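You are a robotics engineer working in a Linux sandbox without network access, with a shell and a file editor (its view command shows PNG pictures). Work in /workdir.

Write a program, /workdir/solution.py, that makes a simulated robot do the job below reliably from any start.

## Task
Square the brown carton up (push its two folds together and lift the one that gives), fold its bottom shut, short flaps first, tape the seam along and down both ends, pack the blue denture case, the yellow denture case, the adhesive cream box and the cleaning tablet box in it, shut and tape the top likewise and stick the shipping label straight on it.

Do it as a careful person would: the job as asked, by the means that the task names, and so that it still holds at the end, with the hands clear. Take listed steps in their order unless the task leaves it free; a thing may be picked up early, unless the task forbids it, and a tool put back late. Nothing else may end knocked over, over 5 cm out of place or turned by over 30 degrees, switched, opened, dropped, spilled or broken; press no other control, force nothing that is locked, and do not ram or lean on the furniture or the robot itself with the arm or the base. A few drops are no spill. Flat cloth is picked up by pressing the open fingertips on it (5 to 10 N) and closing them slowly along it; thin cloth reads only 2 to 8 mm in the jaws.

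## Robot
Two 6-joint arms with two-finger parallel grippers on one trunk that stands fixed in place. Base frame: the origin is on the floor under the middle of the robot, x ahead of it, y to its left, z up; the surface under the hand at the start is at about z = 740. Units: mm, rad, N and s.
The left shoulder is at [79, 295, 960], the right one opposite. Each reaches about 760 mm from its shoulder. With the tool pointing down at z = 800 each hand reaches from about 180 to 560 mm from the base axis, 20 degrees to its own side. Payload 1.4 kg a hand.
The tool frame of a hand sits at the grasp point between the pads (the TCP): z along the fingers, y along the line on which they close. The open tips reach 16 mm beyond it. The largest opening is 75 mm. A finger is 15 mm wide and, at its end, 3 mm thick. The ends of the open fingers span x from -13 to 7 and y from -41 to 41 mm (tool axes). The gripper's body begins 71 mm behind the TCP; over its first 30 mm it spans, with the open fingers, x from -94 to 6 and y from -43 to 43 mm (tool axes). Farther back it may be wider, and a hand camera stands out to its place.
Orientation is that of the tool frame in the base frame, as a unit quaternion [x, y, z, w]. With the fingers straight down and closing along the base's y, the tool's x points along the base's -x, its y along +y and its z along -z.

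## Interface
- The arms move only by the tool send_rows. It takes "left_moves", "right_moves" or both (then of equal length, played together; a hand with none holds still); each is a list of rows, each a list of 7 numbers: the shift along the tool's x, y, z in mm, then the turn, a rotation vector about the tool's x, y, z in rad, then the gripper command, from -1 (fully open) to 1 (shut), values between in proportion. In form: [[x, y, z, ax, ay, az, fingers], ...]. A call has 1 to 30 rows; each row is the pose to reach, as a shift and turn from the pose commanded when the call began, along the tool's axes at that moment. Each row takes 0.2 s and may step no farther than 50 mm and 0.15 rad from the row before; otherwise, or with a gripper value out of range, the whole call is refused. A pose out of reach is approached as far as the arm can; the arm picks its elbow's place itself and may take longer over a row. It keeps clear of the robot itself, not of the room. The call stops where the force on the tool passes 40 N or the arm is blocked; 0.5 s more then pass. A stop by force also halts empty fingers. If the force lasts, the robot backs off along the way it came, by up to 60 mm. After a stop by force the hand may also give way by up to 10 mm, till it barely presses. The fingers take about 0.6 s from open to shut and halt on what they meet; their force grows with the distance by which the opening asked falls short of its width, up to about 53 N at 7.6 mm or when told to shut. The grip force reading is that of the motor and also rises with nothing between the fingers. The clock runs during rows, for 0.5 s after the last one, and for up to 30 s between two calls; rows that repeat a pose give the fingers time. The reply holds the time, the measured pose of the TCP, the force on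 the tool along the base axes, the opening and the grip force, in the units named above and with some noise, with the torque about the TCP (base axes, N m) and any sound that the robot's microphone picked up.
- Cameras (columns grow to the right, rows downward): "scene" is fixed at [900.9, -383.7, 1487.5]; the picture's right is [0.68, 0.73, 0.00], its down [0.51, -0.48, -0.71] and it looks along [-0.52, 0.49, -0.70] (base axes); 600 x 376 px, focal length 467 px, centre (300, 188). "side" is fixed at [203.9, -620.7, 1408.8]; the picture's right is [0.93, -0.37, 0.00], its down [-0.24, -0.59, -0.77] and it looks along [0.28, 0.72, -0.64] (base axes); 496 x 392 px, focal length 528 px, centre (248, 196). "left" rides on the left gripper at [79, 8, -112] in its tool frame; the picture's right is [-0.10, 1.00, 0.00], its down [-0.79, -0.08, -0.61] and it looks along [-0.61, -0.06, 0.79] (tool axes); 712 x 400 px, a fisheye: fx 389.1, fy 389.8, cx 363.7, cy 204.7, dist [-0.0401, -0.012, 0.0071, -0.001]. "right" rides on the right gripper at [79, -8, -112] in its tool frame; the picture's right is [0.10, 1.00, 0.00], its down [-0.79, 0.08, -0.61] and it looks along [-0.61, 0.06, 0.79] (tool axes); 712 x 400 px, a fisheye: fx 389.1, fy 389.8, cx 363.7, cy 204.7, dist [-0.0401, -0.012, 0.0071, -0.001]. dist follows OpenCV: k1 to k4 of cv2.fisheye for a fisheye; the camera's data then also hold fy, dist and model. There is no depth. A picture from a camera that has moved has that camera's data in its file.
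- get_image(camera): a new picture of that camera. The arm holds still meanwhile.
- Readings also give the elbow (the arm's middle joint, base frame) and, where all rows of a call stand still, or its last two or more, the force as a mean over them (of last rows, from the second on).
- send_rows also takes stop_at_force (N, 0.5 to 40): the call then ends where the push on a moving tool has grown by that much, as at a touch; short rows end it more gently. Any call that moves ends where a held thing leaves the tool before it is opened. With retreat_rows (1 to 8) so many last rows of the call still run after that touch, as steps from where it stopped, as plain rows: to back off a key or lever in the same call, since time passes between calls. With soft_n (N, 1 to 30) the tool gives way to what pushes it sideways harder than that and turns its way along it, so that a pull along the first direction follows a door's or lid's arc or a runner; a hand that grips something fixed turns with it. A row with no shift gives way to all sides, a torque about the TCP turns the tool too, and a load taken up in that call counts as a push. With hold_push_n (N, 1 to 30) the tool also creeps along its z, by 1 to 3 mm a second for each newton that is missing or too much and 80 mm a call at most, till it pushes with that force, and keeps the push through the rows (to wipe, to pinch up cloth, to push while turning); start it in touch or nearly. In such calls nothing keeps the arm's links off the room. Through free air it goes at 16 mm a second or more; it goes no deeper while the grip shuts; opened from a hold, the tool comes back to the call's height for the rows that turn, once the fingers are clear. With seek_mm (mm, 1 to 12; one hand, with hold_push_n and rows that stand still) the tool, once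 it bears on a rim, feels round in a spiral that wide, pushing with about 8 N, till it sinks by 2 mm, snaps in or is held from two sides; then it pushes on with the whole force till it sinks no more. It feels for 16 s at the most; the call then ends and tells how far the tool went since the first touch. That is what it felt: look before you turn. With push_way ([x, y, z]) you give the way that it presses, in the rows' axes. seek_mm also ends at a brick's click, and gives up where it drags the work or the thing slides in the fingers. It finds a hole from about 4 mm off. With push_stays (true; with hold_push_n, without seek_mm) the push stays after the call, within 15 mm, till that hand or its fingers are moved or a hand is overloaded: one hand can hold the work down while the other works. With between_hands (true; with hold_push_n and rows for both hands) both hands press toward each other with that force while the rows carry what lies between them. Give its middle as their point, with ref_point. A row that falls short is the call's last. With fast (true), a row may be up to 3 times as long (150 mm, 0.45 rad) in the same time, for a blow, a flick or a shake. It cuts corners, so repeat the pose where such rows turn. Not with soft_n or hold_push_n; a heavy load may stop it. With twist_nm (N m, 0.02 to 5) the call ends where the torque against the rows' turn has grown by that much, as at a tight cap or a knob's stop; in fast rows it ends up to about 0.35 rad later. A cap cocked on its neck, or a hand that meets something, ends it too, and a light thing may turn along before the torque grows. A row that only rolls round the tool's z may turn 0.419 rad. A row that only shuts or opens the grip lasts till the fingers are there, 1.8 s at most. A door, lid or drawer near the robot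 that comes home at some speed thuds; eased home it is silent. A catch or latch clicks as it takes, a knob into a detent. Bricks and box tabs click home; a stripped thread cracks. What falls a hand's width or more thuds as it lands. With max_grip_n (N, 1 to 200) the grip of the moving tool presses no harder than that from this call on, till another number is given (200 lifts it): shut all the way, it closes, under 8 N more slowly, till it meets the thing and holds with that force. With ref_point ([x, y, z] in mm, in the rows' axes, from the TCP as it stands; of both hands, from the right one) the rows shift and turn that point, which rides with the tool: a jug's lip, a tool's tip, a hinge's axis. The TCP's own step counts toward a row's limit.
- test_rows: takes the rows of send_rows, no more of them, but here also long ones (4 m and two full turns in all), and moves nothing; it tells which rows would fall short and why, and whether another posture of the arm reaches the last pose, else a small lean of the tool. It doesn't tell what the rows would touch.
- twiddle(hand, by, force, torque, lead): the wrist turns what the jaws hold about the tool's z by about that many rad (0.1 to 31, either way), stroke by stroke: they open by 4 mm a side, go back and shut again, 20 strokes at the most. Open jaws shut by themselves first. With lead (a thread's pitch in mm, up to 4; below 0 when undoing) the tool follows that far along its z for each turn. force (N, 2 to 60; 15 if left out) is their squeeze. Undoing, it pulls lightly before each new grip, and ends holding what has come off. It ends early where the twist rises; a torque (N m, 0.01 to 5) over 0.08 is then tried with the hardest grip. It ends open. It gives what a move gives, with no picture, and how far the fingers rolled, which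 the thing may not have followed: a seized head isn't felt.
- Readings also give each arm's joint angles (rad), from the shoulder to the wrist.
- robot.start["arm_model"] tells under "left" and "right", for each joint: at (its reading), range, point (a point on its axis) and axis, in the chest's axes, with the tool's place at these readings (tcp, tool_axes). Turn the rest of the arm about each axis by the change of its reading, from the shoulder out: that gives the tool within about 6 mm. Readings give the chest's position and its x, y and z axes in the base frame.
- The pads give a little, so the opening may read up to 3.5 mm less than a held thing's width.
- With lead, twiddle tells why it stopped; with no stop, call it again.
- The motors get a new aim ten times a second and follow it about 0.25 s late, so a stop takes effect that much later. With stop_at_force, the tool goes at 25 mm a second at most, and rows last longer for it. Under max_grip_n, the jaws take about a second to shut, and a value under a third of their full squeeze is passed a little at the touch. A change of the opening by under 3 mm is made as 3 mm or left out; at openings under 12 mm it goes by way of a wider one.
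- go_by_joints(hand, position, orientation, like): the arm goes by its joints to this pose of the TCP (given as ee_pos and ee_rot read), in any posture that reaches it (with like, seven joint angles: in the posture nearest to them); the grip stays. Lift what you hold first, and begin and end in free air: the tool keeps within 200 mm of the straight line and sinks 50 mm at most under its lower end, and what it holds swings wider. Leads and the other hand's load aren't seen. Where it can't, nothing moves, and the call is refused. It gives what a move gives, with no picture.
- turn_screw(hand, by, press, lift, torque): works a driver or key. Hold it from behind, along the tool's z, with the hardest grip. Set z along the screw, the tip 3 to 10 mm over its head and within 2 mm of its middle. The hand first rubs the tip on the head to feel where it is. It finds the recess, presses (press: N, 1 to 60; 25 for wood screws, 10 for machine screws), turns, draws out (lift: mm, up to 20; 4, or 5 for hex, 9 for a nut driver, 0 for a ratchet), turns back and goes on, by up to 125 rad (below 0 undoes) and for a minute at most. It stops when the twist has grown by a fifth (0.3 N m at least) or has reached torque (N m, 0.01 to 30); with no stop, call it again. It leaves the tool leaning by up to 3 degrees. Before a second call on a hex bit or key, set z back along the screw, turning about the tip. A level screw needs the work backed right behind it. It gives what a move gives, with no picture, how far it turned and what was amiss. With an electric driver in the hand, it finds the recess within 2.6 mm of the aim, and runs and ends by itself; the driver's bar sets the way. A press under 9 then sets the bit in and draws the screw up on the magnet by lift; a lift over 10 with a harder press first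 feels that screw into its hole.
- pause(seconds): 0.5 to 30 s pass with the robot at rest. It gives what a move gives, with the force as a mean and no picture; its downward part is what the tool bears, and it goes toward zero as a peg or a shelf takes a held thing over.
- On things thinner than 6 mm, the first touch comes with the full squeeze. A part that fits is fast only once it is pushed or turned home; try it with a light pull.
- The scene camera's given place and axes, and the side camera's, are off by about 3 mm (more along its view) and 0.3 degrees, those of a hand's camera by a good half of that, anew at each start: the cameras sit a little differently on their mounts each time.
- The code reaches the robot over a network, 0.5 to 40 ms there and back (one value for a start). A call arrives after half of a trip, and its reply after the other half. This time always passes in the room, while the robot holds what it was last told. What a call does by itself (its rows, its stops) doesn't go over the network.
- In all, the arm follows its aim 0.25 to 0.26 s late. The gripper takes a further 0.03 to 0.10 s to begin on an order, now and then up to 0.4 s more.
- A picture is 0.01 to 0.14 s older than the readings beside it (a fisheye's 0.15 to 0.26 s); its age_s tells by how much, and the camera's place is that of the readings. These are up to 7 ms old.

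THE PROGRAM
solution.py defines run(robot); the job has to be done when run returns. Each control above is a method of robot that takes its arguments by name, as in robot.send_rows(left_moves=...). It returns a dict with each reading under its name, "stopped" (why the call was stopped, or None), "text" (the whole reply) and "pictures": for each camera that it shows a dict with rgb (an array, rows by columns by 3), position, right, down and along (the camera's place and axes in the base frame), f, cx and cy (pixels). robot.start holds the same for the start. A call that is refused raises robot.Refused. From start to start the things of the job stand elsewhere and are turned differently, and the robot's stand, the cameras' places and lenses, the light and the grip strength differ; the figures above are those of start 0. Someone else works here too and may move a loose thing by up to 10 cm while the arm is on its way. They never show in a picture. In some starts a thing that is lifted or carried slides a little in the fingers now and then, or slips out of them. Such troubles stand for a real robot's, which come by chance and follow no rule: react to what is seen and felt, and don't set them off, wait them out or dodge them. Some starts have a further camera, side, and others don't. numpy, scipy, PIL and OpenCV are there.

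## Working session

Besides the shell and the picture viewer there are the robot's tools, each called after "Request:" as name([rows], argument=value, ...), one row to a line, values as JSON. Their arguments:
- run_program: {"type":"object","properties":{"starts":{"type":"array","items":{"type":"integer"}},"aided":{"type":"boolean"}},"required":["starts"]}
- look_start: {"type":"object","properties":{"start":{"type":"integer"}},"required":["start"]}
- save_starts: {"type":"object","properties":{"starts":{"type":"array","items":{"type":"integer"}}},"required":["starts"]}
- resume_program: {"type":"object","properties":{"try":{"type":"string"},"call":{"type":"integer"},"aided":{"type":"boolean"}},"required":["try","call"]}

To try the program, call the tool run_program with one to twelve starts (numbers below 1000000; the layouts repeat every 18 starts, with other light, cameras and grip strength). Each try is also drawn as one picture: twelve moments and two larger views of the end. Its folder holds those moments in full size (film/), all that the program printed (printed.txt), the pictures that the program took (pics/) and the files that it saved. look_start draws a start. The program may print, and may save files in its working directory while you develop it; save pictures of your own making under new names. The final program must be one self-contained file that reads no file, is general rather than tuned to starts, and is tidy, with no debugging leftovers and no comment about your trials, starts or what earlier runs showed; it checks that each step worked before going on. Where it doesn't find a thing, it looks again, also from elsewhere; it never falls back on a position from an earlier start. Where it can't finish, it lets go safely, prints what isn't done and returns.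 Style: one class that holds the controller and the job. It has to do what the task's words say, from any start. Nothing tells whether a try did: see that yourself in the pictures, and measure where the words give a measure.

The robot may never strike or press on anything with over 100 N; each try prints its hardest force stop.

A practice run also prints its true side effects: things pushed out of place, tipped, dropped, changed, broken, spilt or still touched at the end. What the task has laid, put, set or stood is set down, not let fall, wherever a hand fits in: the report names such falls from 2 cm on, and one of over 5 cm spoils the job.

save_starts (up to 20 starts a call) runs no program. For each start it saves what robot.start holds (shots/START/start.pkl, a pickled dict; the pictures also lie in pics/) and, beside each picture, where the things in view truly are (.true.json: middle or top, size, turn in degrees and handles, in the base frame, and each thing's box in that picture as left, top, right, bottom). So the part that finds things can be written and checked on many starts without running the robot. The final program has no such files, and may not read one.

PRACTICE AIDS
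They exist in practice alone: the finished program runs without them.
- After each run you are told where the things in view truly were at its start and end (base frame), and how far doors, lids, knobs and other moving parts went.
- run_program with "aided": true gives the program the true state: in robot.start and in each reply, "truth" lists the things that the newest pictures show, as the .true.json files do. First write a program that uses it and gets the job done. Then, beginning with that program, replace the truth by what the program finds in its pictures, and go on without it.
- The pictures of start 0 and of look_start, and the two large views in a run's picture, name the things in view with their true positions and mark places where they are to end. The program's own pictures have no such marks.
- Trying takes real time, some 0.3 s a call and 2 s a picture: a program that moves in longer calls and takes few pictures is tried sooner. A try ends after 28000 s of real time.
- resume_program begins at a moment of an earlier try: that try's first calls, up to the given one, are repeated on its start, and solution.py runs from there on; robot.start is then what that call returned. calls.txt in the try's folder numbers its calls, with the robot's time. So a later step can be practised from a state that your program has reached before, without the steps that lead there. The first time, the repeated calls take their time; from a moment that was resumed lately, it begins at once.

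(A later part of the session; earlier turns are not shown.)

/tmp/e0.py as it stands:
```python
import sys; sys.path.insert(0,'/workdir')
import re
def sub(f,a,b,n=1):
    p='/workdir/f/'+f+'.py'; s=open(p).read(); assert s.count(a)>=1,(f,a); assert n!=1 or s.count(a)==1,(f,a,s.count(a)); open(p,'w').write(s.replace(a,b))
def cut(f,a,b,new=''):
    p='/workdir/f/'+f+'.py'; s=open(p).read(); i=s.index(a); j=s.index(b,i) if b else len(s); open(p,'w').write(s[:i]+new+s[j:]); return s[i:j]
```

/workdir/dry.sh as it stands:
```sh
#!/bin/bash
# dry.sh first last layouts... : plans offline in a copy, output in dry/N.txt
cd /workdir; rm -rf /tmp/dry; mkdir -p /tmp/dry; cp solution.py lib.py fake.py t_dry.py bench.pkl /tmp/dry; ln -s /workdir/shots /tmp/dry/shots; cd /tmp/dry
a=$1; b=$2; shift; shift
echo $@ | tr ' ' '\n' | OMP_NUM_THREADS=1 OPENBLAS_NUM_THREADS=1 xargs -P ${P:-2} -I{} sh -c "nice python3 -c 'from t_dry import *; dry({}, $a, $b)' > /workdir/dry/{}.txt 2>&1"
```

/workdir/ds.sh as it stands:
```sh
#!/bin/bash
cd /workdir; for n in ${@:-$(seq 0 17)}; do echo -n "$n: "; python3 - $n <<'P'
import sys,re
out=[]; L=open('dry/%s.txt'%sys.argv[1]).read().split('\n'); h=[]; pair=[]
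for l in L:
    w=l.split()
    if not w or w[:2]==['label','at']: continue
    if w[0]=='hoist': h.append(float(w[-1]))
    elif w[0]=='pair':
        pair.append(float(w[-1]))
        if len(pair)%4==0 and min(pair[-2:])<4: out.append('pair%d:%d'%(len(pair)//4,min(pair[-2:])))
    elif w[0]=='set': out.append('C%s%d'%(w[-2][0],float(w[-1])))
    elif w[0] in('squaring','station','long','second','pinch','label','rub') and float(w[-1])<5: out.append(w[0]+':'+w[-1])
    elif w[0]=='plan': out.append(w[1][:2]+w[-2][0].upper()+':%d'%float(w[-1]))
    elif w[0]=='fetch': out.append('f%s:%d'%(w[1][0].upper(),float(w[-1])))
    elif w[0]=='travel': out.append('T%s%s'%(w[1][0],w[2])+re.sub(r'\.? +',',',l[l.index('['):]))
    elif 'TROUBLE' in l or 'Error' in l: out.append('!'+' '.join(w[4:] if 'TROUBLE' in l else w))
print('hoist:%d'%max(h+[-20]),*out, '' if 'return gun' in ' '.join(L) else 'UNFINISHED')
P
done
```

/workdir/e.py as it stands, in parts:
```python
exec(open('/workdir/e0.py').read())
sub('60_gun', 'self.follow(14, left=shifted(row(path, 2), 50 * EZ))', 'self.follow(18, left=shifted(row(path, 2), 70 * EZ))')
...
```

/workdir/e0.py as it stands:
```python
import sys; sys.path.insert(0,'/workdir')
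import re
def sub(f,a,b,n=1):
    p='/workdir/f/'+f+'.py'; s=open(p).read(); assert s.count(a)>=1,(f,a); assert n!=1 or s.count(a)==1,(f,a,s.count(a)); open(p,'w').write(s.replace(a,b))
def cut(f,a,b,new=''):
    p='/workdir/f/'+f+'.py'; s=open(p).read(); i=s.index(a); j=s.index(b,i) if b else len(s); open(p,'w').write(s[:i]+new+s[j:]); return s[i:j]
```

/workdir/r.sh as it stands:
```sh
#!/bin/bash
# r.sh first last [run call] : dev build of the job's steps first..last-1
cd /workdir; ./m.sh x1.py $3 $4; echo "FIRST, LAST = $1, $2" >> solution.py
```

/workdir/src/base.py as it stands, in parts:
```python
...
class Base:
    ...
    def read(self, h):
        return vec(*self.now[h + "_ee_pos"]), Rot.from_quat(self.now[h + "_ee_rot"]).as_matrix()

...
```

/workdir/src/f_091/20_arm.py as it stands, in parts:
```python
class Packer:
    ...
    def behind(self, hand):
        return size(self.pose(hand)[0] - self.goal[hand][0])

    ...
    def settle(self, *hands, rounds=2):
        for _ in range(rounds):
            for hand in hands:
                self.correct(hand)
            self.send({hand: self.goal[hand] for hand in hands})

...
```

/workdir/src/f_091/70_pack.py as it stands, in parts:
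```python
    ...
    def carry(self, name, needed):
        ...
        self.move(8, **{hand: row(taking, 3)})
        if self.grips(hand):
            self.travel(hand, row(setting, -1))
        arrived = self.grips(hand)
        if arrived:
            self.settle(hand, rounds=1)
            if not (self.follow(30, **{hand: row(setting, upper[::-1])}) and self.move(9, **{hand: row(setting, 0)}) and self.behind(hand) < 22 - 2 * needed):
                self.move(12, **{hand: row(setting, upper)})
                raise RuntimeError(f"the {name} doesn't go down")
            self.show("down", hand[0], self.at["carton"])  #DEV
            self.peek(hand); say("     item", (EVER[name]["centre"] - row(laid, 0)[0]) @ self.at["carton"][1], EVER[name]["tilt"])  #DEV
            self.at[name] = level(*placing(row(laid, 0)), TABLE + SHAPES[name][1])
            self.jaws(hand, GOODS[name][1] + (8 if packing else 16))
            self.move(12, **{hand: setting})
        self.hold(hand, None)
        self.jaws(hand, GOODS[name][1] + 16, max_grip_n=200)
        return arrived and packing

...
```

```bash
cd /workdir && cat > e1.py <<'E'
exec(open('/workdir/e0.py').read())
sub('70_pack','''                raise RuntimeError(f"the {name} doesn't go down")
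''','''                raise RuntimeError(f"the {name} doesn't go down")
            self.settle(hand, rounds=int(3 < self.behind(hand) < 14))
''')
E
python3 e1.py; ./r.sh 0 11; timeout 570 ./dry.sh 1 11 12 7 4 3 13 15 1 6; ./ds.sh 12 7 4 3 13 15 1 6
```

```text
12: hoist:-3 squaring:-24.0 Cl0 clL:12 yeL:11 blL:11 adR:10 Cl25 Tl0[13,-7,-7.] 
7: hoist:16 Cr21 pair2:-2 clR:12 blL:-20 Cl25 blL:-20 fL:9 blL:10 yeL:-54 yeL:-54 fL:2 yeR:11 adR:12 Cl25 
4: hoist:16 squaring:1.3 Cr21 yeR:9 clR:3 Cl25 clR:2 fR:8 clR:12 blL:-31 blL:-31 fL:0 blL:11 adR:12 Cl25 
3: hoist:8 squaring:4.2 Cr20 blL:11 yeL:10 clL:-39 Cl25 clL:-53 fL:-7 clR:12 adL:12 Cl25 
13: hoist:11 Cr20 pair2:-3 blL:11 yeL:2 Cl25 yeL:0 fL:8 yeL:11 clR:-36 Cl25 clL:10 adL:-5 Cl25 adL:-5 fR:2 adL:12 Cl25 
15: hoist:-11 squaring:-32.9 Cr21 blL:11 yeL:7 clR:-14 Cl25 clR:12 adR:12 Cl25 
1: hoist:17 Cr20 yeL:2 Cl25 yeL:2 fL:9 yeL:11 clR:-23 clR:-23 fR:-9 Tr-10[45,-7,-7.] clR:12 blL:-30 blL:-30 fL:7 blL:11 adR:12 Cl25 
6: hoist:1 Cr20 clR:12 blL:11 yeL:10 adR:12 Cl25 
```

```bash
cd /workdir && rm -rf src/f_096; cp -r f src/f_096; tail -1 solution.py
```

```text
FIRST, LAST = 0, 11
```

Request:
run_program(starts=[144,145,146,147,148,151,152,153,156,174,157,159], aided=true)

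```text
start 144: the program ran to its end; ended at 1484 s after 1074 calls; force stops 0; side effects: none; picture: runs/096_start144/film.png
truly, at the start (base frame, mm): blue denture case middle [627.0, 194.0, 758.0], turned 95.0 degrees; brown carton inside top [423.0, 158.0, 813.0], turned -91.0 degrees; yellow denture case middle [643.0, 62.0, 758.0], turned -94.0 degrees; adhesive cream box middle [455.0, -221.0, 752.0], turned 178.0 degrees; cleaning tablet box middle [374.0, -121.0, 757.0], turned -22.0 degrees; shipping label middle [571.0, -196.0, 815.0], turned -91.0 degrees; brown carton left bottom flap middle [386.0, 184.0, 748.0], turned to 0.0 degrees (shut 90.0, open 0.0); brown carton front bottom flap middle [381.0, 159.0, 742.0], turned to 0.0 degrees (shut 90.0, open 0.0); brown carton right bottom flap middle [381.0, -7.0, 744.0], turned to -0.0 degrees (shut 90.0, open 0.0); brown carton back bottom flap middle [378.0, 19.0, 751.0], turned to 0.0 degrees (shut 90.0, open 0.0); brown carton right wall middle [461.0, -9.0, 744.0], turned to 2.0 degrees (shut 90.0, open 0.0); brown carton left wall middle [466.0, 182.0, 748.0], turned to 2.0 degrees (shut 90.0, open 0.0); brown carton back wall middle [462.0, 17.0, 751.0], turned to 178.0 degrees (shut 90.0, open 0.0); brown carton right top flap middle [541.0, -10.0, 744.0], turned to -0.0 degrees (shut 90.0, open 0.0); brown carton back top flap middle [545.0, 15.0, 751.0], turned to 0.0 degrees (shut 90.0, open 0.0); brown carton left top flap middle [546.0, 180.0, 748.0], turned to 0.0 degrees (shut 90.0, open 0.0)
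truly, at the end (base frame, mm): brown carton middle [396.0, 103.0, 790.0], turned 23.0 degrees; shipping label middle [426.0, 36.0, 840.0], turned -68.0 degrees; brown carton front top flap middle [410.0, 70.0, 838.0], turned to 90.2 degrees (shut 90.0, open 0.0); brown carton right top flap middle [481.0, 61.0, 834.0], turned to 89.9 degrees (shut 90.0, open 0.0); brown carton right wall middle [513.0, 74.0, 790.0], turned to 89.8 degrees (shut 90.0, open 0.0); red tape gun middle [516.0, 368.0, 769.0], turned 3.0 degrees; brown carton back top flap middle [439.0, 3.0, 838.0], turned to 90.0 degrees (shut 90.0, open 0.0); brown carton left top flap middle [368.0, 13.0, 834.0], turned to 89.9 degrees (shut 90.0, open 0.0); brown carton left wall middle [335.0, -2.0, 790.0], turned to 89.8 degrees (shut 90.0, open 0.0); brown carton back wall middle [453.0, -29.0, 790.0], turned to 90.2 degrees (shut 90.0, open 0.0); door lever middle [117.0, 522.0, 1021.0], turned to -0.0 degrees (shut 0.0, open 40.0); carton leaflet middle [794.0, 148.0, 873.0], turned -91.0 degrees
truly, parts that move: brown carton left bottom flap turns from 90 (shut) to 0 (open) degrees: 0 at the start, 0 to 123.3 on the way, 89.7 at the end; brown carton front bottom flap turns from 90 (shut) to 0 (open) degrees: 0 at the start, -40.5 to 90.3 on the way, 90 at the end; brown carton right bottom flap turns from 90 (shut) to 0 (open) degrees: -0 at the start, -0 to 130.8 on the way, 89.7 at the end; brown carton back bottom flap turns from 90 (shut) to 0 (open) degrees: 0 at the start, -40.9 to 89.9 on the way, 89.9 at the end; brown carton right wall turns from 90 (shut) to 0 (open) degrees: 2 at the start, 2 to 135 on the way, 89.8 at the end; brown carton left wall turns from 90 (shut) to 0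 (open) degrees: 2 at the start, 2 to 135 on the way, 89.8 at the end; brown carton back wall turns from 90 (shut) to 0 (open) degrees: 178 at the start, 45 to 178 on the way, 90.2 at the end; brown carton right top flap turns from 90 (shut) to 0 (open) degrees: -0 at the start, -0 to 131 on the way, 89.9 at the end

start 145: the program ran to its end; ended at 1689 s after 1226 calls; force stops 0; side effects: none; picture: runs/096_start145/film.png
truly, at the start (base frame, mm): blue denture case middle [654.0, 243.0, 758.0], turned -100.0 degrees; brown carton inside top [388.0, 163.0, 813.0], turned -74.0 degrees; yellow denture case middle [638.0, 110.0, 758.0], turned -86.0 degrees; adhesive cream box middle [358.0, -191.0, 752.0], turned -176.0 degrees; cleaning tablet box middle [685.0, -70.0, 757.0], turned 149.0 degrees; shipping label middle [636.0, -207.0, 815.0], turned -104.0 degrees; brown carton left bottom flap middle [344.0, 177.0, 748.0], turned to 0.0 degrees (shut 90.0, open 0.0); brown carton front bottom flap middle [348.0, 152.0, 742.0], turned to 0.0 degrees (shut 90.0, open 0.0); brown carton left wall middle [421.0, 199.0, 748.0], turned to 2.0 degrees (shut 90.0, open 0.0); brown carton left top flap middle [498.0, 220.0, 748.0], turned to 0.0 degrees (shut 90.0, open 0.0); brown carton front top flap middle [509.0, 197.0, 742.0], turned to 0.0 degrees (shut 90.0, open 0.0); brown carton back bottom flap middle [385.0, 17.0, 751.0], turned to 0.0 degrees (shut 90.0, open 0.0); brown carton back wall middle [466.0, 40.0, 751.0], turned to 178.0 degrees (shut 90.0, open 0.0); brown carton right bottom flap middle [396.0, -6.0, 744.0], turned to -0.0 degrees (shut 90.0, open 0.0); brown carton right wall middle [473.0, 15.0, 744.0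], turned to 2.0 degrees (shut 90.0, open 0.0); brown carton back top flap middle [547.0, 63.0, 751.0], turned to 0.0 degrees (shut 90.0, open 0.0)
truly, at the end (base frame, mm): brown carton middle [392.0, 98.0, 790.0], turned 26.0 degrees; shipping label middle [426.0, 37.0, 840.0], turned -64.0 degrees; brown carton front top flap middle [408.0, 65.0, 838.0], turned to 90.2 degrees (shut 90.0, open 0.0); brown carton right top flap middle [479.0, 59.0, 834.0], turned to 89.9 degrees (shut 90.0, open 0.0); brown carton right wall middle [511.0, 75.0, 790.0], turned to 89.2 degrees (shut 90.0, open 0.0); brown carton back top flap middle [440.0, 1.0, 838.0], turned to 90.2 degrees (shut 90.0, open 0.0); brown carton left top flap middle [369.0, 7.0, 834.0], turned to 89.9 degrees (shut 90.0, open 0.0); red tape gun middle [541.0, 379.0, 769.0], turned -2.0 degrees; brown carton left wall middle [337.0, -9.0, 790.0], turned to 89.2 degrees (shut 90.0, open 0.0); brown carton back wall middle [456.0, -31.0, 790.0], turned to 90.8 degrees (shut 90.0, open 0.0); door lever middle [138.0, 553.0, 1021.0], turned to -0.0 degrees (shut 0.0, open 40.0); carton leaflet middle [806.0, 189.0, 873.0], turned -95.0 degrees
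truly, parts that move: brown carton left bottom flap turns from 90 (shut) to 0 (open) degrees: 0 at the start, 0 to 123.3 on the way, 89.7 at the end; brown carton front bottom flap turns from 90 (shut) to 0 (open) degrees: 0 at the start, -40.6 to 90.3 on the way, 90 at the end; brown carton left wall turns from 90 (shut) to 0 (open) degrees: 2 at the start, 2 to 135 on the way, 89.2 at the end; brown carton left top flap turns from 90 (shut) to 0 (open) degrees: 0 at the start, 0 to 125 on the way, 89.9 at the end; brown carton front top flap turns from 90 (shut) to 0 (open) degrees: 0 at the start, -40.4 to 90.3 on the way, 90.2 at the end; brown carton back bottom flap turns from 90 (shut) to 0 (open) degrees: 0 at the start, -40.3 to 90.2 on the way, 90 at the end; brown carton back wall turns from 90 (shut) to 0 (open) degrees: 178 at the start, 45 to 178 on the way, 90.8 at the end; brown carton right bottom flap turns from 90 (shut) to 0 (open) degrees: -0 at the start, -0 to 124.7 on the way, 89.7 at the end

start 146: the program ran to its end; ended at 1689 s after 1271 calls; force stops 0; side effects: none; picture: runs/096_start146/film.png
truly, at the start (base frame, mm): blue denture case middle [592.0, 206.0, 758.0], turned -112.0 degrees; brown carton inside top [325.0, 122.0, 813.0], turned -102.0 degrees; yellow denture case middle [577.0, 57.0, 758.0], turned -8.0 degrees; adhesive cream box middle [374.0, -207.0, 752.0], turned 148.0 degrees; cleaning tablet box middle [511.0, -46.0, 757.0], turned -92.0 degrees; shipping label middle [535.0, -207.0, 815.0], turned -126.0 degrees; brown carton left bottom flap middle [293.0, 154.0, 748.0], turned to 0.0 degrees (shut 90.0, open 0.0); brown carton front bottom flap middle [284.0, 130.0, 742.0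], turned to 0.0 degrees (shut 90.0, open 0.0); brown carton left wall middle [371.0, 138.0, 748.0], turned to 2.0 degrees (shut 90.0, open 0.0); brown carton back wall middle [337.0, -24.0, 751.0], turned to 178.0 degrees (shut 90.0, open 0.0); brown carton right bottom flap middle [254.0, -32.0, 744.0], turned to -0.0 degrees (shut 90.0, open 0.0); brown carton back bottom flap middle [255.0, -7.0, 751.0], turned to 0.0 degrees (shut 90.0, open 0.0); brown carton back top flap middle [419.0, -41.0, 751.0], turned to 0.0 degrees (shut 90.0, open 0.0); brown carton left top flap middle [449.0, 122.0, 748.0], turned to 0.0 degrees (shut 90.0, open 0.0); brown carton front top flap middle [448.0, 96.0, 742.0], turned to 0.0 degrees (shut 90.0, open 0.0); label feeder middle [556.0, -222.0, 777.0], turned -126.0 degrees
truly, at the end (base frame, mm): brown carton middle [365.0, 109.0, 790.0], turned 31.0 degrees; shipping label middle [401.0, 46.0, 840.0], turned -60.0 degrees; brown carton front top flap middle [383.0, 79.0, 838.0], turned to 90.2 degrees (shut 90.0, open 0.0); brown carton right top flap middle [454.0, 79.0, 834.0], turned to 89.9 degrees (shut 90.0, open 0.0); brown carton right wall middle [485.0, 97.0, 790.0], turned to 89.8 degrees (shut 90.0, open 0.0); brown carton back top flap middle [420.0, 17.0, 838.0], turned to 90.0 degrees (shut 90.0, open 0.0); brown carton left top flap middle [349.0, 17.0, 834.0], turned to 89.9 degrees (shut 90.0, open 0.0); red tape gun middle [461.0, 372.0, 769.0], turned 2.0 degrees; brown carton left wall middle [318.0, -2.0, 790.0], turned to 89.8 degrees (shut 90.0, open 0.0); brown carton back wall middle [438.0, -14.0, 790.0], turned to 90.2 degrees (shut 90.0, open 0.0); door lever middle [77.0, 525.0, 1021.0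], turned to -0.0 degrees (shut 0.0, open 40.0); carton leaflet middle [751.0, 124.0, 873.0], turned -94.0 degrees
truly, parts that move: brown carton left bottom flap turns from 90 (shut) to 0 (open) degrees: 0 at the start, 0 to 121.4 on the way, 89.7 at the end; brown carton front bottom flap turns from 90 (shut) to 0 (open) degrees: 0 at the start, -39.8 to 90.3 on the way, 90 at the end; brown carton left wall turns from 90 (shut) to 0 (open) degrees: 2 at the start, 2 to 135 on the way, 89.8 at the end; brown carton back wall turns from 90 (shut) to 0 (open) degrees: 178 at the start, 45 to 178 on the way, 90.2 at the end; brown carton right bottom flap turns from 90 (shut) to 0 (open) degrees: -0 at the start, -0 to 126.5 on the way, 89.7 at the end; brown carton back bottom flap turns from 90 (shut) to 0 (open) degrees: 0 at the start, -47.1 to 90 on the way, 90 at the end; brown carton back top flap turns from 90 (shut) to 0 (open) degrees: 0 at the start, -39.9 to 90.1 on the way, 90 at the end; brown carton left top flap turns from 90 (shut) to 0 (open) degrees: 0 at the start, 0 to 130.1 on the way, 89.9 at the end

start 147: the program ran to its end; ended at 1582 s after 1131 calls; force stops 0; side effects: none; picture: runs/096_start147/film.png
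truly, at the start (base frame, mm): blue denture case middle [545.0, 272.0, 758.0], turned -75.0 degrees; brown carton inside top [306.0, 206.0, 813.0], turned -76.0 degrees; yellow denture case middle [557.0, 115.0, 758.0], turned -71.0 degrees; adhesive cream box middle [379.0, -65.0, 752.0], turned 47.0 degrees; cleaning tablet box middle [660.0, -66.0, 757.0], turned 113.0 degrees; shipping label middle [522.0, -109.0, 815.0], turned -85.0 degrees; brown carton left wall middle [340.0, 241.0, 748.0], turned to 2.0 degrees (shut 90.0, open 0.0); brown carton left bottom flap middle [263.0, 221.0, 748.0], turned to 0.0 degrees (shut 90.0, open 0.0); brown carton front bottom flap middle [265.0, 196.0, 742.0], turned to 0.0 degrees (shut 90.0, open 0.0); brown carton left top flap middle [418.0, 260.0, 748.0], turned to 0.0 degrees (shut 90.0, open 0.0); brown carton front top flap middle [428.0, 237.0, 742.0], turned to 0.0 degrees (shut 90.0, open 0.0); brown carton back wall middle [381.0, 81.0, 751.0], turned to 178.0 degrees (shut 90.0, open 0.0); brown carton back bottom flap middle [299.0, 60.0, 751.0], turned to 0.0 degrees (shut 90.0, open 0.0); brown carton back top flap middle [462.0, 101.0, 751.0], turned to 0.0 degrees (shut 90.0, open 0.0); brown carton right wall middle [387.0, 56.0, 744.0], turned to 2.0 degrees (shut 90.0, open 0.0); brown carton right bottom flap middle [309.0, 37.0, 744.0], turned to -0.0 degrees (shut 90.0, open 0.0)
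truly, at the end (base frame, mm): brown carton middle [374.0, 96.0, 790.0], turned 26.0 degrees; shipping label middle [408.0, 32.0, 840.0], turned -65.0 degrees; red tape gun middle [417.0, 433.0, 769.0], turned 4.0 degrees; brown carton front top flap middle [389.0, 64.0, 838.0], turned to 90.2 degrees (shut 90.0, open 0.0); brown carton right top flap middle [461.0, 58.0, 834.0], turned to 90.0 degrees (shut 90.0, open 0.0); brown carton left top flap middle [350.0, 5.0, 834.0], turned to 90.0 degrees (shut 90.0, open 0.0); brown carton right wall middle [493.0, 74.0, 790.0], turned to 89.3 degrees (shut 90.0, open 0.0); brown carton back top flap middle [422.0, -1.0, 838.0], turned to 90.3 degrees (shut 90.0, open 0.0); brown carton left wall middle [318.0, -11.0, 790.0], turned to 89.3 degrees (shut 90.0, open 0.0); brown carton back wall middle [438.0, -33.0, 790.0], turned to 90.7 degrees (shut 90.0, open 0.0); door lever middle [-7.0, 556.0, 1021.0], turned to -0.0 degrees (shut 0.0, open 40.0); carton leaflet middle [715.0, 265.0, 873.0], turned -83.0 degrees
truly, parts that move: brown carton left wall turns from 90 (shut) to 0 (open) degrees: 2 at the start, 2 to 135 on the way, 89.3 at the end; brown carton left bottom flap turns from 90 (shut) to 0 (open) degrees: 0 at the start, 0 to 125.5 on the way, 89.7 at the end; brown carton front bottom flap turns from 90 (shut) to 0 (open) degrees: 0 at the start, -40.5 to 90.4 on the way, 89.9 at the end; brown carton left top flap turns from 90 (shut) to 0 (open) degrees: 0 at the start, 0 to 122.8 on the way, 90 at the end; brown carton front top flap turns from 90 (shut) to 0 (open) degrees: 0 at the start, -40.4 to 90.3 on the way, 90.2 at the end; brown carton back wall turns from 90 (shut) to 0 (open) degrees: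 178 at the start, 45 to 178 on the way, 90.7 at the end; brown carton back bottom flap turns from 90 (shut) to 0 (open) degrees: 0 at the start, -40.7 to 90 on the way, 90 at the end; brown carton back top flap turns from 90 (shut) to 0 (open) degrees: 0 at the start, -40.9 to 90.3 on the way, 90.3 at the end

start 148: the program ran to its end; ended at 1637 s after 1173 calls; force stops 1, the hardest at 54 N; side effects: none; picture: runs/096_start148/film.png
truly, at the start (base frame, mm): blue denture case middle [664.0, 164.0, 758.0], turned -92.0 degrees; brown carton inside top [444.0, 134.0, 813.0], turned -96.0 degrees; yellow denture case middle [639.0, -38.0, 758.0], turned 8.0 degrees; adhesive cream box middle [388.0, -142.0, 752.0], turned 152.0 degrees; cleaning tablet box middle [672.0, -154.0, 757.0], turned 167.0 degrees; shipping label middle [536.0, -253.0, 815.0], turned -99.0 degrees; brown carton left bottom flap middle [409.0, 163.0, 748.0], turned to 0.0 degrees (shut 90.0, open 0.0); brown carton front bottom flap middle [403.0, 138.0, 742.0], turned to 0.0 degrees (shut 90.0, open 0.0); brown carton back bottom flap middle [389.0, -1.0, 751.0], turned to 0.0 degrees (shut 90.0, open 0.0); brown carton left wall middle [489.0, 155.0, 748.0], turned to 2.0 degrees (shut 90.0, open 0.0); brown carton right bottom flap middle [391.0, -27.0, 744.0], turned to -0.0 degrees (shut 90.0, open 0.0); brown carton back wall middle [473.0, -9.0, 751.0], turned to 178.0 degrees (shut 90.0, open 0.0); brown carton right wall middle [470.0, -35.0, 744.0], turned to 2.0 degrees (shut 90.0, open 0.0); brown carton left top flap middle [568.0, 147.0, 748.0], turned to 0.0 degrees (shut 90.0, open 0.0); brown carton front top flap middle [570.0,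 122.0, 742.0], turned to 0.0 degrees (shut 90.0, open 0.0); door lever middle [161.0, 495.0, 1021.0], turned to -0.0 degrees (shut 0.0, open 40.0)
truly, at the end (base frame, mm): brown carton middle [414.0, 86.0, 790.0], turned 20.0 degrees; shipping label middle [432.0, 14.0, 840.0], turned -70.0 degrees; brown carton front top flap middle [426.0, 53.0, 838.0], turned to 90.2 degrees (shut 90.0, open 0.0); brown carton right top flap middle [496.0, 40.0, 834.0], turned to 89.9 degrees (shut 90.0, open 0.0); brown carton left top flap middle [382.0, -3.0, 834.0], turned to 89.9 degrees (shut 90.0, open 0.0); brown carton back top flap middle [451.0, -15.0, 838.0], turned to 90.1 degrees (shut 90.0, open 0.0); brown carton right wall middle [530.0, 53.0, 790.0], turned to 90.0 degrees (shut 90.0, open 0.0); red tape gun middle [563.0, 312.0, 769.0], turned -4.0 degrees; brown carton left wall middle [348.0, -15.0, 790.0], turned to 90.0 degrees (shut 90.0, open 0.0); brown carton back wall middle [464.0, -49.0, 790.0], turned to 90.0 degrees (shut 90.0, open 0.0); door lever middle [161.0, 495.0, 1021.0], turned to -0.0 degrees (shut 0.0, open 40.0); carton leaflet middle [833.0, 108.0, 873.0], turned -91.0 degrees
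truly, parts that move: brown carton left bottom flap turns from 90 (shut) to 0 (open) degrees: 0 at the start, 0 to 124.9 on the way, 89.7 at the end; brown carton front bottom flap turns from 90 (shut) to 0 (open) degrees: 0 at the start, -40.9 to 90.3 on the way, 90.1 at the end; brown carton back bottom flap turns from 90 (shut) to 0 (open) degrees: 0 at the start, -40.3 to 90.1 on the way, 90 at the end; brown carton left wall turns from 90 (shut) to 0 (open) degrees: 2 at the start, 2 to 135 on the way, 90 at the end; brown carton right bottom flap turns from 90 (shut) to 0 (open) degrees: -0 at the start, -0 to 122.9 on the way, 89.7 at the end; brown carton back wall turns from 90 (shut) to 0 (open) degrees: 178 at the start, 45 to 178 on the way, 90 at the end; brown carton right wall turns from 90 (shut) to 0 (open) degrees: 2 at the start, 2 to 135 on the way, 90 at the end; brown carton left top flap turns from 90 (shut) to 0 (open) degrees: 0 at the start, 0 to 120.9 on the way, 89.9 at the end

start 151: the program ran to its end; ended at 1495 s after 1108 calls; force stops 0; side effects: none; picture: runs/096_start151/film.png
truly, at the start (base frame, mm): brown carton middle [438.0, 97.0, 742.0], turned -77.0 degrees; blue denture case middle [660.0, 177.0, 758.0], turned 103.0 degrees; brown carton inside top [397.0, 88.0, 813.0], turned -77.0 degrees; yellow denture case middle [657.0, -69.0, 758.0], turned -80.0 degrees; adhesive cream box middle [512.0, -220.0, 752.0], turned -176.0 degrees; cleaning tablet box middle [394.0, -278.0, 757.0], turned -178.0 degrees; shipping label middle [666.0, -229.0, 815.0], turned -113.0 degrees; brown carton left bottom flap middle [355.0, 103.0, 748.0], turned to 0.0 degrees (shut 90.0, open 0.0);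 brown carton left wall middle [432.0, 122.0, 748.0], turned to 2.0 degrees (shut 90.0, open 0.0); brown carton front bottom flap middle [357.0, 78.0, 742.0], turned to 0.0 degrees (shut 90.0, open 0.0); brown carton left top flap middle [510.0, 140.0, 748.0], turned to 0.0 degrees (shut 90.0, open 0.0); brown carton front top flap middle [520.0, 116.0, 742.0], turned to 0.0 degrees (shut 90.0, open 0.0); red tape gun middle [519.0, 323.0, 769.0], turned 3.0 degrees; brown carton back bottom flap middle [388.0, -58.0, 751.0], turned to 0.0 degrees (shut 90.0, open 0.0); brown carton back wall middle [470.0, -39.0, 751.0], turned to 178.0 degrees (shut 90.0, open 0.0); brown carton right bottom flap middle [398.0, -82.0, 744.0], turned to -0.0 degrees (shut 90.0, open 0.0)
truly, at the end (base frame, mm): brown carton middle [412.0, 59.0, 790.0], turned 21.0 degrees; shipping label middle [441.0, -9.0, 840.0], turned -68.0 degrees; brown carton front top flap middle [425.0, 26.0, 838.0], turned to 90.2 degrees (shut 90.0, open 0.0); brown carton right top flap middle [496.0, 14.0, 834.0], turned to 90.0 degrees (shut 90.0, open 0.0); red tape gun middle [517.0, 323.0, 769.0], turned 2.0 degrees; brown carton left top flap middle [382.0, -30.0, 834.0], turned to 90.0 degrees (shut 90.0, open 0.0); brown carton back top flap middle [452.0, -41.0, 838.0], turned to 90.3 degrees (shut 90.0, open 0.0); brown carton right wall middle [529.0, 27.0, 790.0], turned to 89.6 degrees (shut 90.0, open 0.0); brown carton left wall middle [349.0, -43.0, 790.0], turned to 89.6 degrees (shut 90.0, open 0.0); brown carton back wall middle [465.0, -74.0, 790.0], turned to 90.4 degrees (shut 90.0, open 0.0); door lever middle [148.0, 471.0, 1021.0], turned to -0.0 degrees (shut 0.0, open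 40.0); carton leaflet middle [820.0, 106.0, 873.0], turned -92.0 degrees
truly, parts that move: brown carton left bottom flap turns from 90 (shut) to 0 (open) degrees: 0 at the start, 0 to 125.5 on the way, 89.7 at the end; brown carton left wall turns from 90 (shut) to 0 (open) degrees: 2 at the start, 2 to 135 on the way, 89.6 at the end; brown carton front bottom flap turns from 90 (shut) to 0 (open) degrees: 0 at the start, -41.2 to 90.4 on the way, 90.1 at the end; brown carton left top flap turns from 90 (shut) to 0 (open) degrees: 0 at the start, 0 to 124.2 on the way, 90 at the end; brown carton front top flap turns from 90 (shut) to 0 (open) degrees: 0 at the start, -40.4 to 90.3 on the way, 90.2 at the end; brown carton back bottom flap turns from 90 (shut) to 0 (open) degrees: 0 at the start, -40.8 to 90 on the way, 90 at the end; brown carton back wall turns from 90 (shut) to 0 (open) degrees: 178 at the start, 45 to 178 on the way, 90.4 at the end; brown carton right bottom flap turns from 90 (shut) to 0 (open) degrees: -0 at the start, -0 to 131.2 on the way, 89.7 at the end

start 152: the program ran to its end; ended at 1353 s after 992 calls; force stops 0; side effects: none; picture: runs/096_start152/film.png
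truly, at the start (base frame, mm): blue denture case middle [607.0, 265.0, 758.0], turned -104.0 degrees; brown carton inside top [358.0, 228.0, 813.0], turned -87.0 degrees; yellow denture case middle [599.0, 162.0, 758.0], turned -87.0 degrees; adhesive cream box middle [420.0, -134.0, 752.0], turned -11.0 degrees; cleaning tablet box middle [599.0, 30.0, 757.0], turned -82.0 degrees; shipping label middle [543.0, -113.0, 815.0], turned -110.0 degrees; brown carton left bottom flap middle [319.0, 251.0, 748.0], turned to 0.0 degrees (shut 90.0, open 0.0); brown carton left wall middle [399.0, 255.0, 748.0], turned to 2.0 degrees (shut 90.0, open 0.0); brown carton front bottom flap middle [317.0, 226.0, 742.0], turned to 0.0 degrees (shut 90.0, open 0.0); brown carton left top flap middle [479.0, 259.0, 748.0], turned to 0.0 degrees (shut 90.0, open 0.0); brown carton front top flap middle [484.0, 234.0, 742.0], turned to 0.0 degrees (shut 90.0, open 0.0); brown carton back bottom flap middle [323.0, 86.0, 751.0], turned to 0.0 degrees (shut 90.0, open 0.0); brown carton back wall middle [407.0, 90.0, 751.0], turned to 178.0 degrees (shut 90.0, open 0.0); brown carton right bottom flap middle [328.0, 62.0, 744.0], turned to -0.0 degrees (shut 90.0, open 0.0); brown carton right wall middle [408.0, 65.0, 744.0], turned to 2.0 degrees (shut 90.0, open 0.0); brown carton back top flap middle [490.0, 94.0, 751.0], turned to 0.0 degrees (shut 90.0, open 0.0)
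truly, at the end (base frame, mm): brown carton middle [367.0, 110.0, 790.0], turned 27.0 degrees; shipping label middle [409.0, 43.0, 840.0], turned -63.0 degrees; red tape gun middle [471.0, 460.0, 769.0], turned -5.0 degrees; brown carton front top flap middle [384.0, 78.0, 838.0], turned to 90.2 degrees (shut 90.0, open 0.0); brown carton right top flap middle [456.0, 74.0, 834.0], turned to 89.9 degrees (shut 90.0, open 0.0); brown carton right wall middle [487.0, 91.0, 790.0], turned to 89.0 degrees (shut 90.0, open 0.0); brown carton left top flap middle [347.0, 19.0, 834.0], turned to 89.9 degrees (shut 90.0, open 0.0); brown carton back top flap middle [419.0, 15.0, 838.0], turned to 90.2 degrees (shut 90.0, open 0.0); brown carton left wall middle [315.0, 2.0, 790.0], turned to 89.0 degrees (shut 90.0, open 0.0); brown carton back wall middle [435.0, -17.0, 790.0], turned to 91.0 degrees (shut 90.0, open 0.0); door lever middle [81.0, 620.0, 1021.0], turned to -0.0 degrees (shut 0.0, open 40.0); carton leaflet middle [767.0, 278.0, 873.0], turned -93.0 degrees
truly, parts that move: brown carton left bottom flap turns from 90 (shut) to 0 (open) degrees: 0 at the start, 0 to 121.4 on the way, 89.6 at the end; brown carton left wall turns from 90 (shut) to 0 (open) degrees: 2 at the start, 2 to 135 on the way, 89 at the end; brown carton front bottom flap turns from 90 (shut) to 0 (open) degrees: 0 at the start, -41.2 to 90.3 on the way, 90 at the end; brown carton left top flap turns from 90 (shut) to 0 (open) degrees: 0 at the start, 0 to 122.8 on the way, 89.9 at the end; brown carton front top flap turns from 90 (shut) to 0 (open) degrees: 0 at the start, -40.9 to 90.4 on the way, 90.2 at the end; brown carton back bottom flap turns from 90 (shut) to 0 (open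) degrees: 0 at the start, -40.3 to 90 on the way, 90 at the end; brown carton back wall turns from 90 (shut) to 0 (open) degrees: 178 at the start, 45 to 178 on the way, 91 at the end; brown carton right bottom flap turns from 90 (shut) to 0 (open) degrees: -0 at the start, -0 to 125.4 on the way, 89.7 at the end

start 153: the program ran to its end; ended at 1563 s after 1109 calls; force stops 0; side effects: none; picture: runs/096_start153/film.png
truly, at the start (base frame, mm): blue denture case middle [650.0, 214.0, 758.0], turned 112.0 degrees; brown carton inside top [440.0, 152.0, 813.0], turned -89.0 degrees; yellow denture case middle [664.0, 67.0, 758.0], turned -92.0 degrees; adhesive cream box middle [473.0, -258.0, 752.0], turned 24.0 degrees; cleaning tablet box middle [667.0, -18.0, 757.0], turned -179.0 degrees; shipping label middle [604.0, -194.0, 815.0], turned -89.0 degrees; brown carton left bottom flap middle [402.0, 177.0, 748.0], turned to 0.0 degrees (shut 90.0, open 0.0); brown carton front bottom flap middle [398.0, 151.0, 742.0], turned to 0.0 degrees (shut 90.0, open 0.0); brown carton left wall middle [481.0, 178.0, 748.0], turned to 2.0 degrees (shut 90.0, open 0.0); brown carton back bottom flap middle [401.0, 12.0, 751.0], turned to 0.0 degrees (shut 90.0, open 0.0); brown carton back wall middle [485.0, 13.0, 751.0], turned to 178.0 degrees (shut 90.0, open 0.0); brown carton left top flap middle [561.0, 180.0, 748.0], turned to 0.0 degrees (shut 90.0, open 0.0); brown carton front top flap middle [566.0, 155.0, 742.0], turned to 0.0 degrees (shut 90.0, open 0.0); red tape gun middle [521.0, 366.0, 769.0], turned 6.0 degrees; brown carton back top flap middle [569.0, 15.0, 751.0], turned to 0.0 degrees (shut 90.0, open 0.0);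 label feeder middle [630.0, -194.0, 777.0], turned -89.0 degrees
truly, at the end (base frame, mm): brown carton middle [422.0, 95.0, 790.0], turned 16.0 degrees; shipping label middle [438.0, 22.0, 840.0], turned -74.0 degrees; red tape gun middle [520.0, 366.0, 769.0], turned 6.0 degrees; brown carton front top flap middle [431.0, 61.0, 838.0], turned to 90.2 degrees (shut 90.0, open 0.0); brown carton left top flap middle [383.0, 9.0, 834.0], turned to 89.9 degrees (shut 90.0, open 0.0); brown carton right top flap middle [500.0, 43.0, 834.0], turned to 89.9 degrees (shut 90.0, open 0.0); brown carton back top flap middle [452.0, -9.0, 838.0], turned to 90.2 degrees (shut 90.0, open 0.0); brown carton left wall middle [348.0, -1.0, 790.0], turned to 89.8 degrees (shut 90.0, open 0.0); brown carton right wall middle [535.0, 52.0, 790.0], turned to 89.8 degrees (shut 90.0, open 0.0); brown carton back wall middle [461.0, -43.0, 790.0], turned to 90.2 degrees (shut 90.0, open 0.0); carton leaflet middle [811.0, 160.0, 873.0], turned -89.0 degrees
truly, parts that move: brown carton left bottom flap turns from 90 (shut) to 0 (open) degrees: 0 at the start, 0 to 122.5 on the way, 89.7 at the end; brown carton front bottom flap turns from 90 (shut) to 0 (open) degrees: 0 at the start, -40.6 to 90.3 on the way, 90 at the end; brown carton left wall turns from 90 (shut) to 0 (open) degrees: 2 at the start, 2 to 135 on the way, 89.8 at the end; brown carton back bottom flap turns from 90 (shut) to 0 (open) degrees: 0 at the start, -39.9 to 90 on the way, 90 at the end; brown carton back wall turns from 90 (shut) to 0 (open) degrees: 178 at the start, 45 to 178 on the way, 90.2 at the end; brown carton left top flap turns from 90 (shut) to 0 (open) degrees: 0 at the start, 0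 to 127.1 on the way, 89.9 at the end; brown carton front top flap turns from 90 (shut) to 0 (open) degrees: 0 at the start, -39.9 to 90.4 on the way, 90.2 at the end; brown carton back top flap turns from 90 (shut) to 0 (open) degrees: 0 at the start, -40.6 to 90.3 on the way, 90.2 at the end

start 156: the program ran to its end; ended at 1011 s after 691 calls; force stops 0; side effects: none; picture: runs/096_start156/film.png
truly, at the start (base frame, mm): brown carton middle [288.0, 381.0, 742.0], turned -59.0 degrees; blue denture case middle [419.0, 524.0, 758.0], turned -60.0 degrees; brown carton inside top [252.0, 359.0, 813.0], turned -59.0 degrees; yellow denture case middle [497.0, 419.0, 758.0], turned -50.0 degrees; adhesive cream box middle [444.0, 98.0, 752.0], turned -81.0 degrees; cleaning tablet box middle [572.0, 327.0, 757.0], turned 71.0 degrees; shipping label middle [563.0, 124.0, 815.0], turned -70.0 degrees; brown carton left top flap middle [343.0, 444.0, 748.0], turned to 0.0 degrees (shut 90.0, open 0.0); brown carton left wall middle [275.0, 402.0, 748.0], turned to 2.0 degrees (shut 90.0, open 0.0); brown carton front top flap middle [359.0, 424.0, 742.0], turned to 0.0 degrees (shut 90.0, open 0.0); red tape gun middle [197.0, 561.0, 769.0], turned 45.0 degrees; brown carton left bottom flap middle [206.0, 361.0, 748.0], turned to 0.0 degrees (shut 90.0, open 0.0); brown carton front bottom flap middle [216.0, 337.0, 742.0], turned to 0.0 degrees (shut 90.0, open 0.0); brown carton back top flap middle [432.0, 305.0, 751.0], turned to 0.0 degrees (shut 90.0, open 0.0); brown carton back wall middle [360.0, 261.0, 751.0], turned to 178.0 degrees (shut 90.0, open 0.0); brown carton right top flap middle [442.0, 281.0, 744.0], turned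 to -0.0 degrees (shut 90.0, open 0.0)
truly, at the end (base frame, mm): brown carton middle [380.0, 199.0, 820.0], turned 7.0 degrees; blue denture case middle [425.0, 526.0, 758.0], turned -66.0 degrees; brown carton inside top [405.0, 129.0, 781.0], turned 7.0 degrees; yellow denture case middle [497.0, 419.0, 758.0], turned -50.0 degrees; adhesive cream box middle [444.0, 93.0, 752.0], turned -80.0 degrees; cleaning tablet box middle [572.0, 327.0, 757.0], turned 71.0 degrees; shipping label middle [563.0, 124.0, 815.0], turned -70.0 degrees; red tape gun middle [200.0, 567.0, 769.0], turned 46.0 degrees; brown carton front top flap middle [350.0, 195.0, 898.0], turned to 1.1 degrees (shut 90.0, open 0.0); brown carton left top flap middle [273.0, 112.0, 860.0], turned to 1.1 degrees (shut 90.0, open 0.0); brown carton left wall middle [301.0, 116.0, 785.0], turned to 89.4 degrees (shut 90.0, open 0.0); brown carton right top flap middle [450.0, 136.0, 930.0], turned to 1.2 degrees (shut 90.0, open 0.0); brown carton back top flap middle [370.0, 53.0, 899.0], turned to 0.5 degrees (shut 90.0, open 0.0); brown carton front bottom flap middle [402.0, 166.0, 775.0], turned to 90.2 degrees (shut 90.0, open 0.0); brown carton left bottom flap middle [350.0, 122.0, 757.0], turned to 89.8 degrees (shut 90.0, open 0.0); brown carton right wall middle [480.0, 139.0, 856.0], turned to 89.4 degrees (shut 90.0, open 0.0)
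truly, parts that move: brown carton left top flap turns from 90 (shut) to 0 (open) degrees: 0 at the start, 0 to 1.1 on the way, 1.1 at the end; brown carton left wall turns from 90 (shut) to 0 (open) degrees: 2 at the start, 2 to 135 on the way, 89.4 at the end; brown carton front top flap turns from 90 (shut) to 0 (open) degrees: 0 at the start, -4.7 to 4.2 on the way, 1.1 at the end; brown carton left bottom flap turns from 90 (shut) to 0 (open) degrees: 0 at the start, 0 to 127.9 on the way, 89.8 at the end; brown carton front bottom flap turns from 90 (shut) to 0 (open) degrees: 0 at the start, -41.1 to 90.3 on the way, 90.2 at the end; brown carton back top flap turns from 90 (shut) to 0 (open) degrees: 0 at the start, -1.1 to 9.9 on the way, 0.5 at the end; brown carton back wall turns from 90 (shut) to 0 (open) degrees: 178 at the start, 45 to 178 on the way, 90.6 at the end; brown carton right top flap turns from 90 (shut) to 0 (open) degrees: -0 at the start, -0 to 2.6 on the way, 1.2 at the end
Not done, as the carton isn't found: turning it over, packing it, shutting and taping its top, sticking the label on

start 174: the program ran to its end; ended at 944 s after 604 calls; force stops 0; side effects: none; picture: runs/096_start174/film.png
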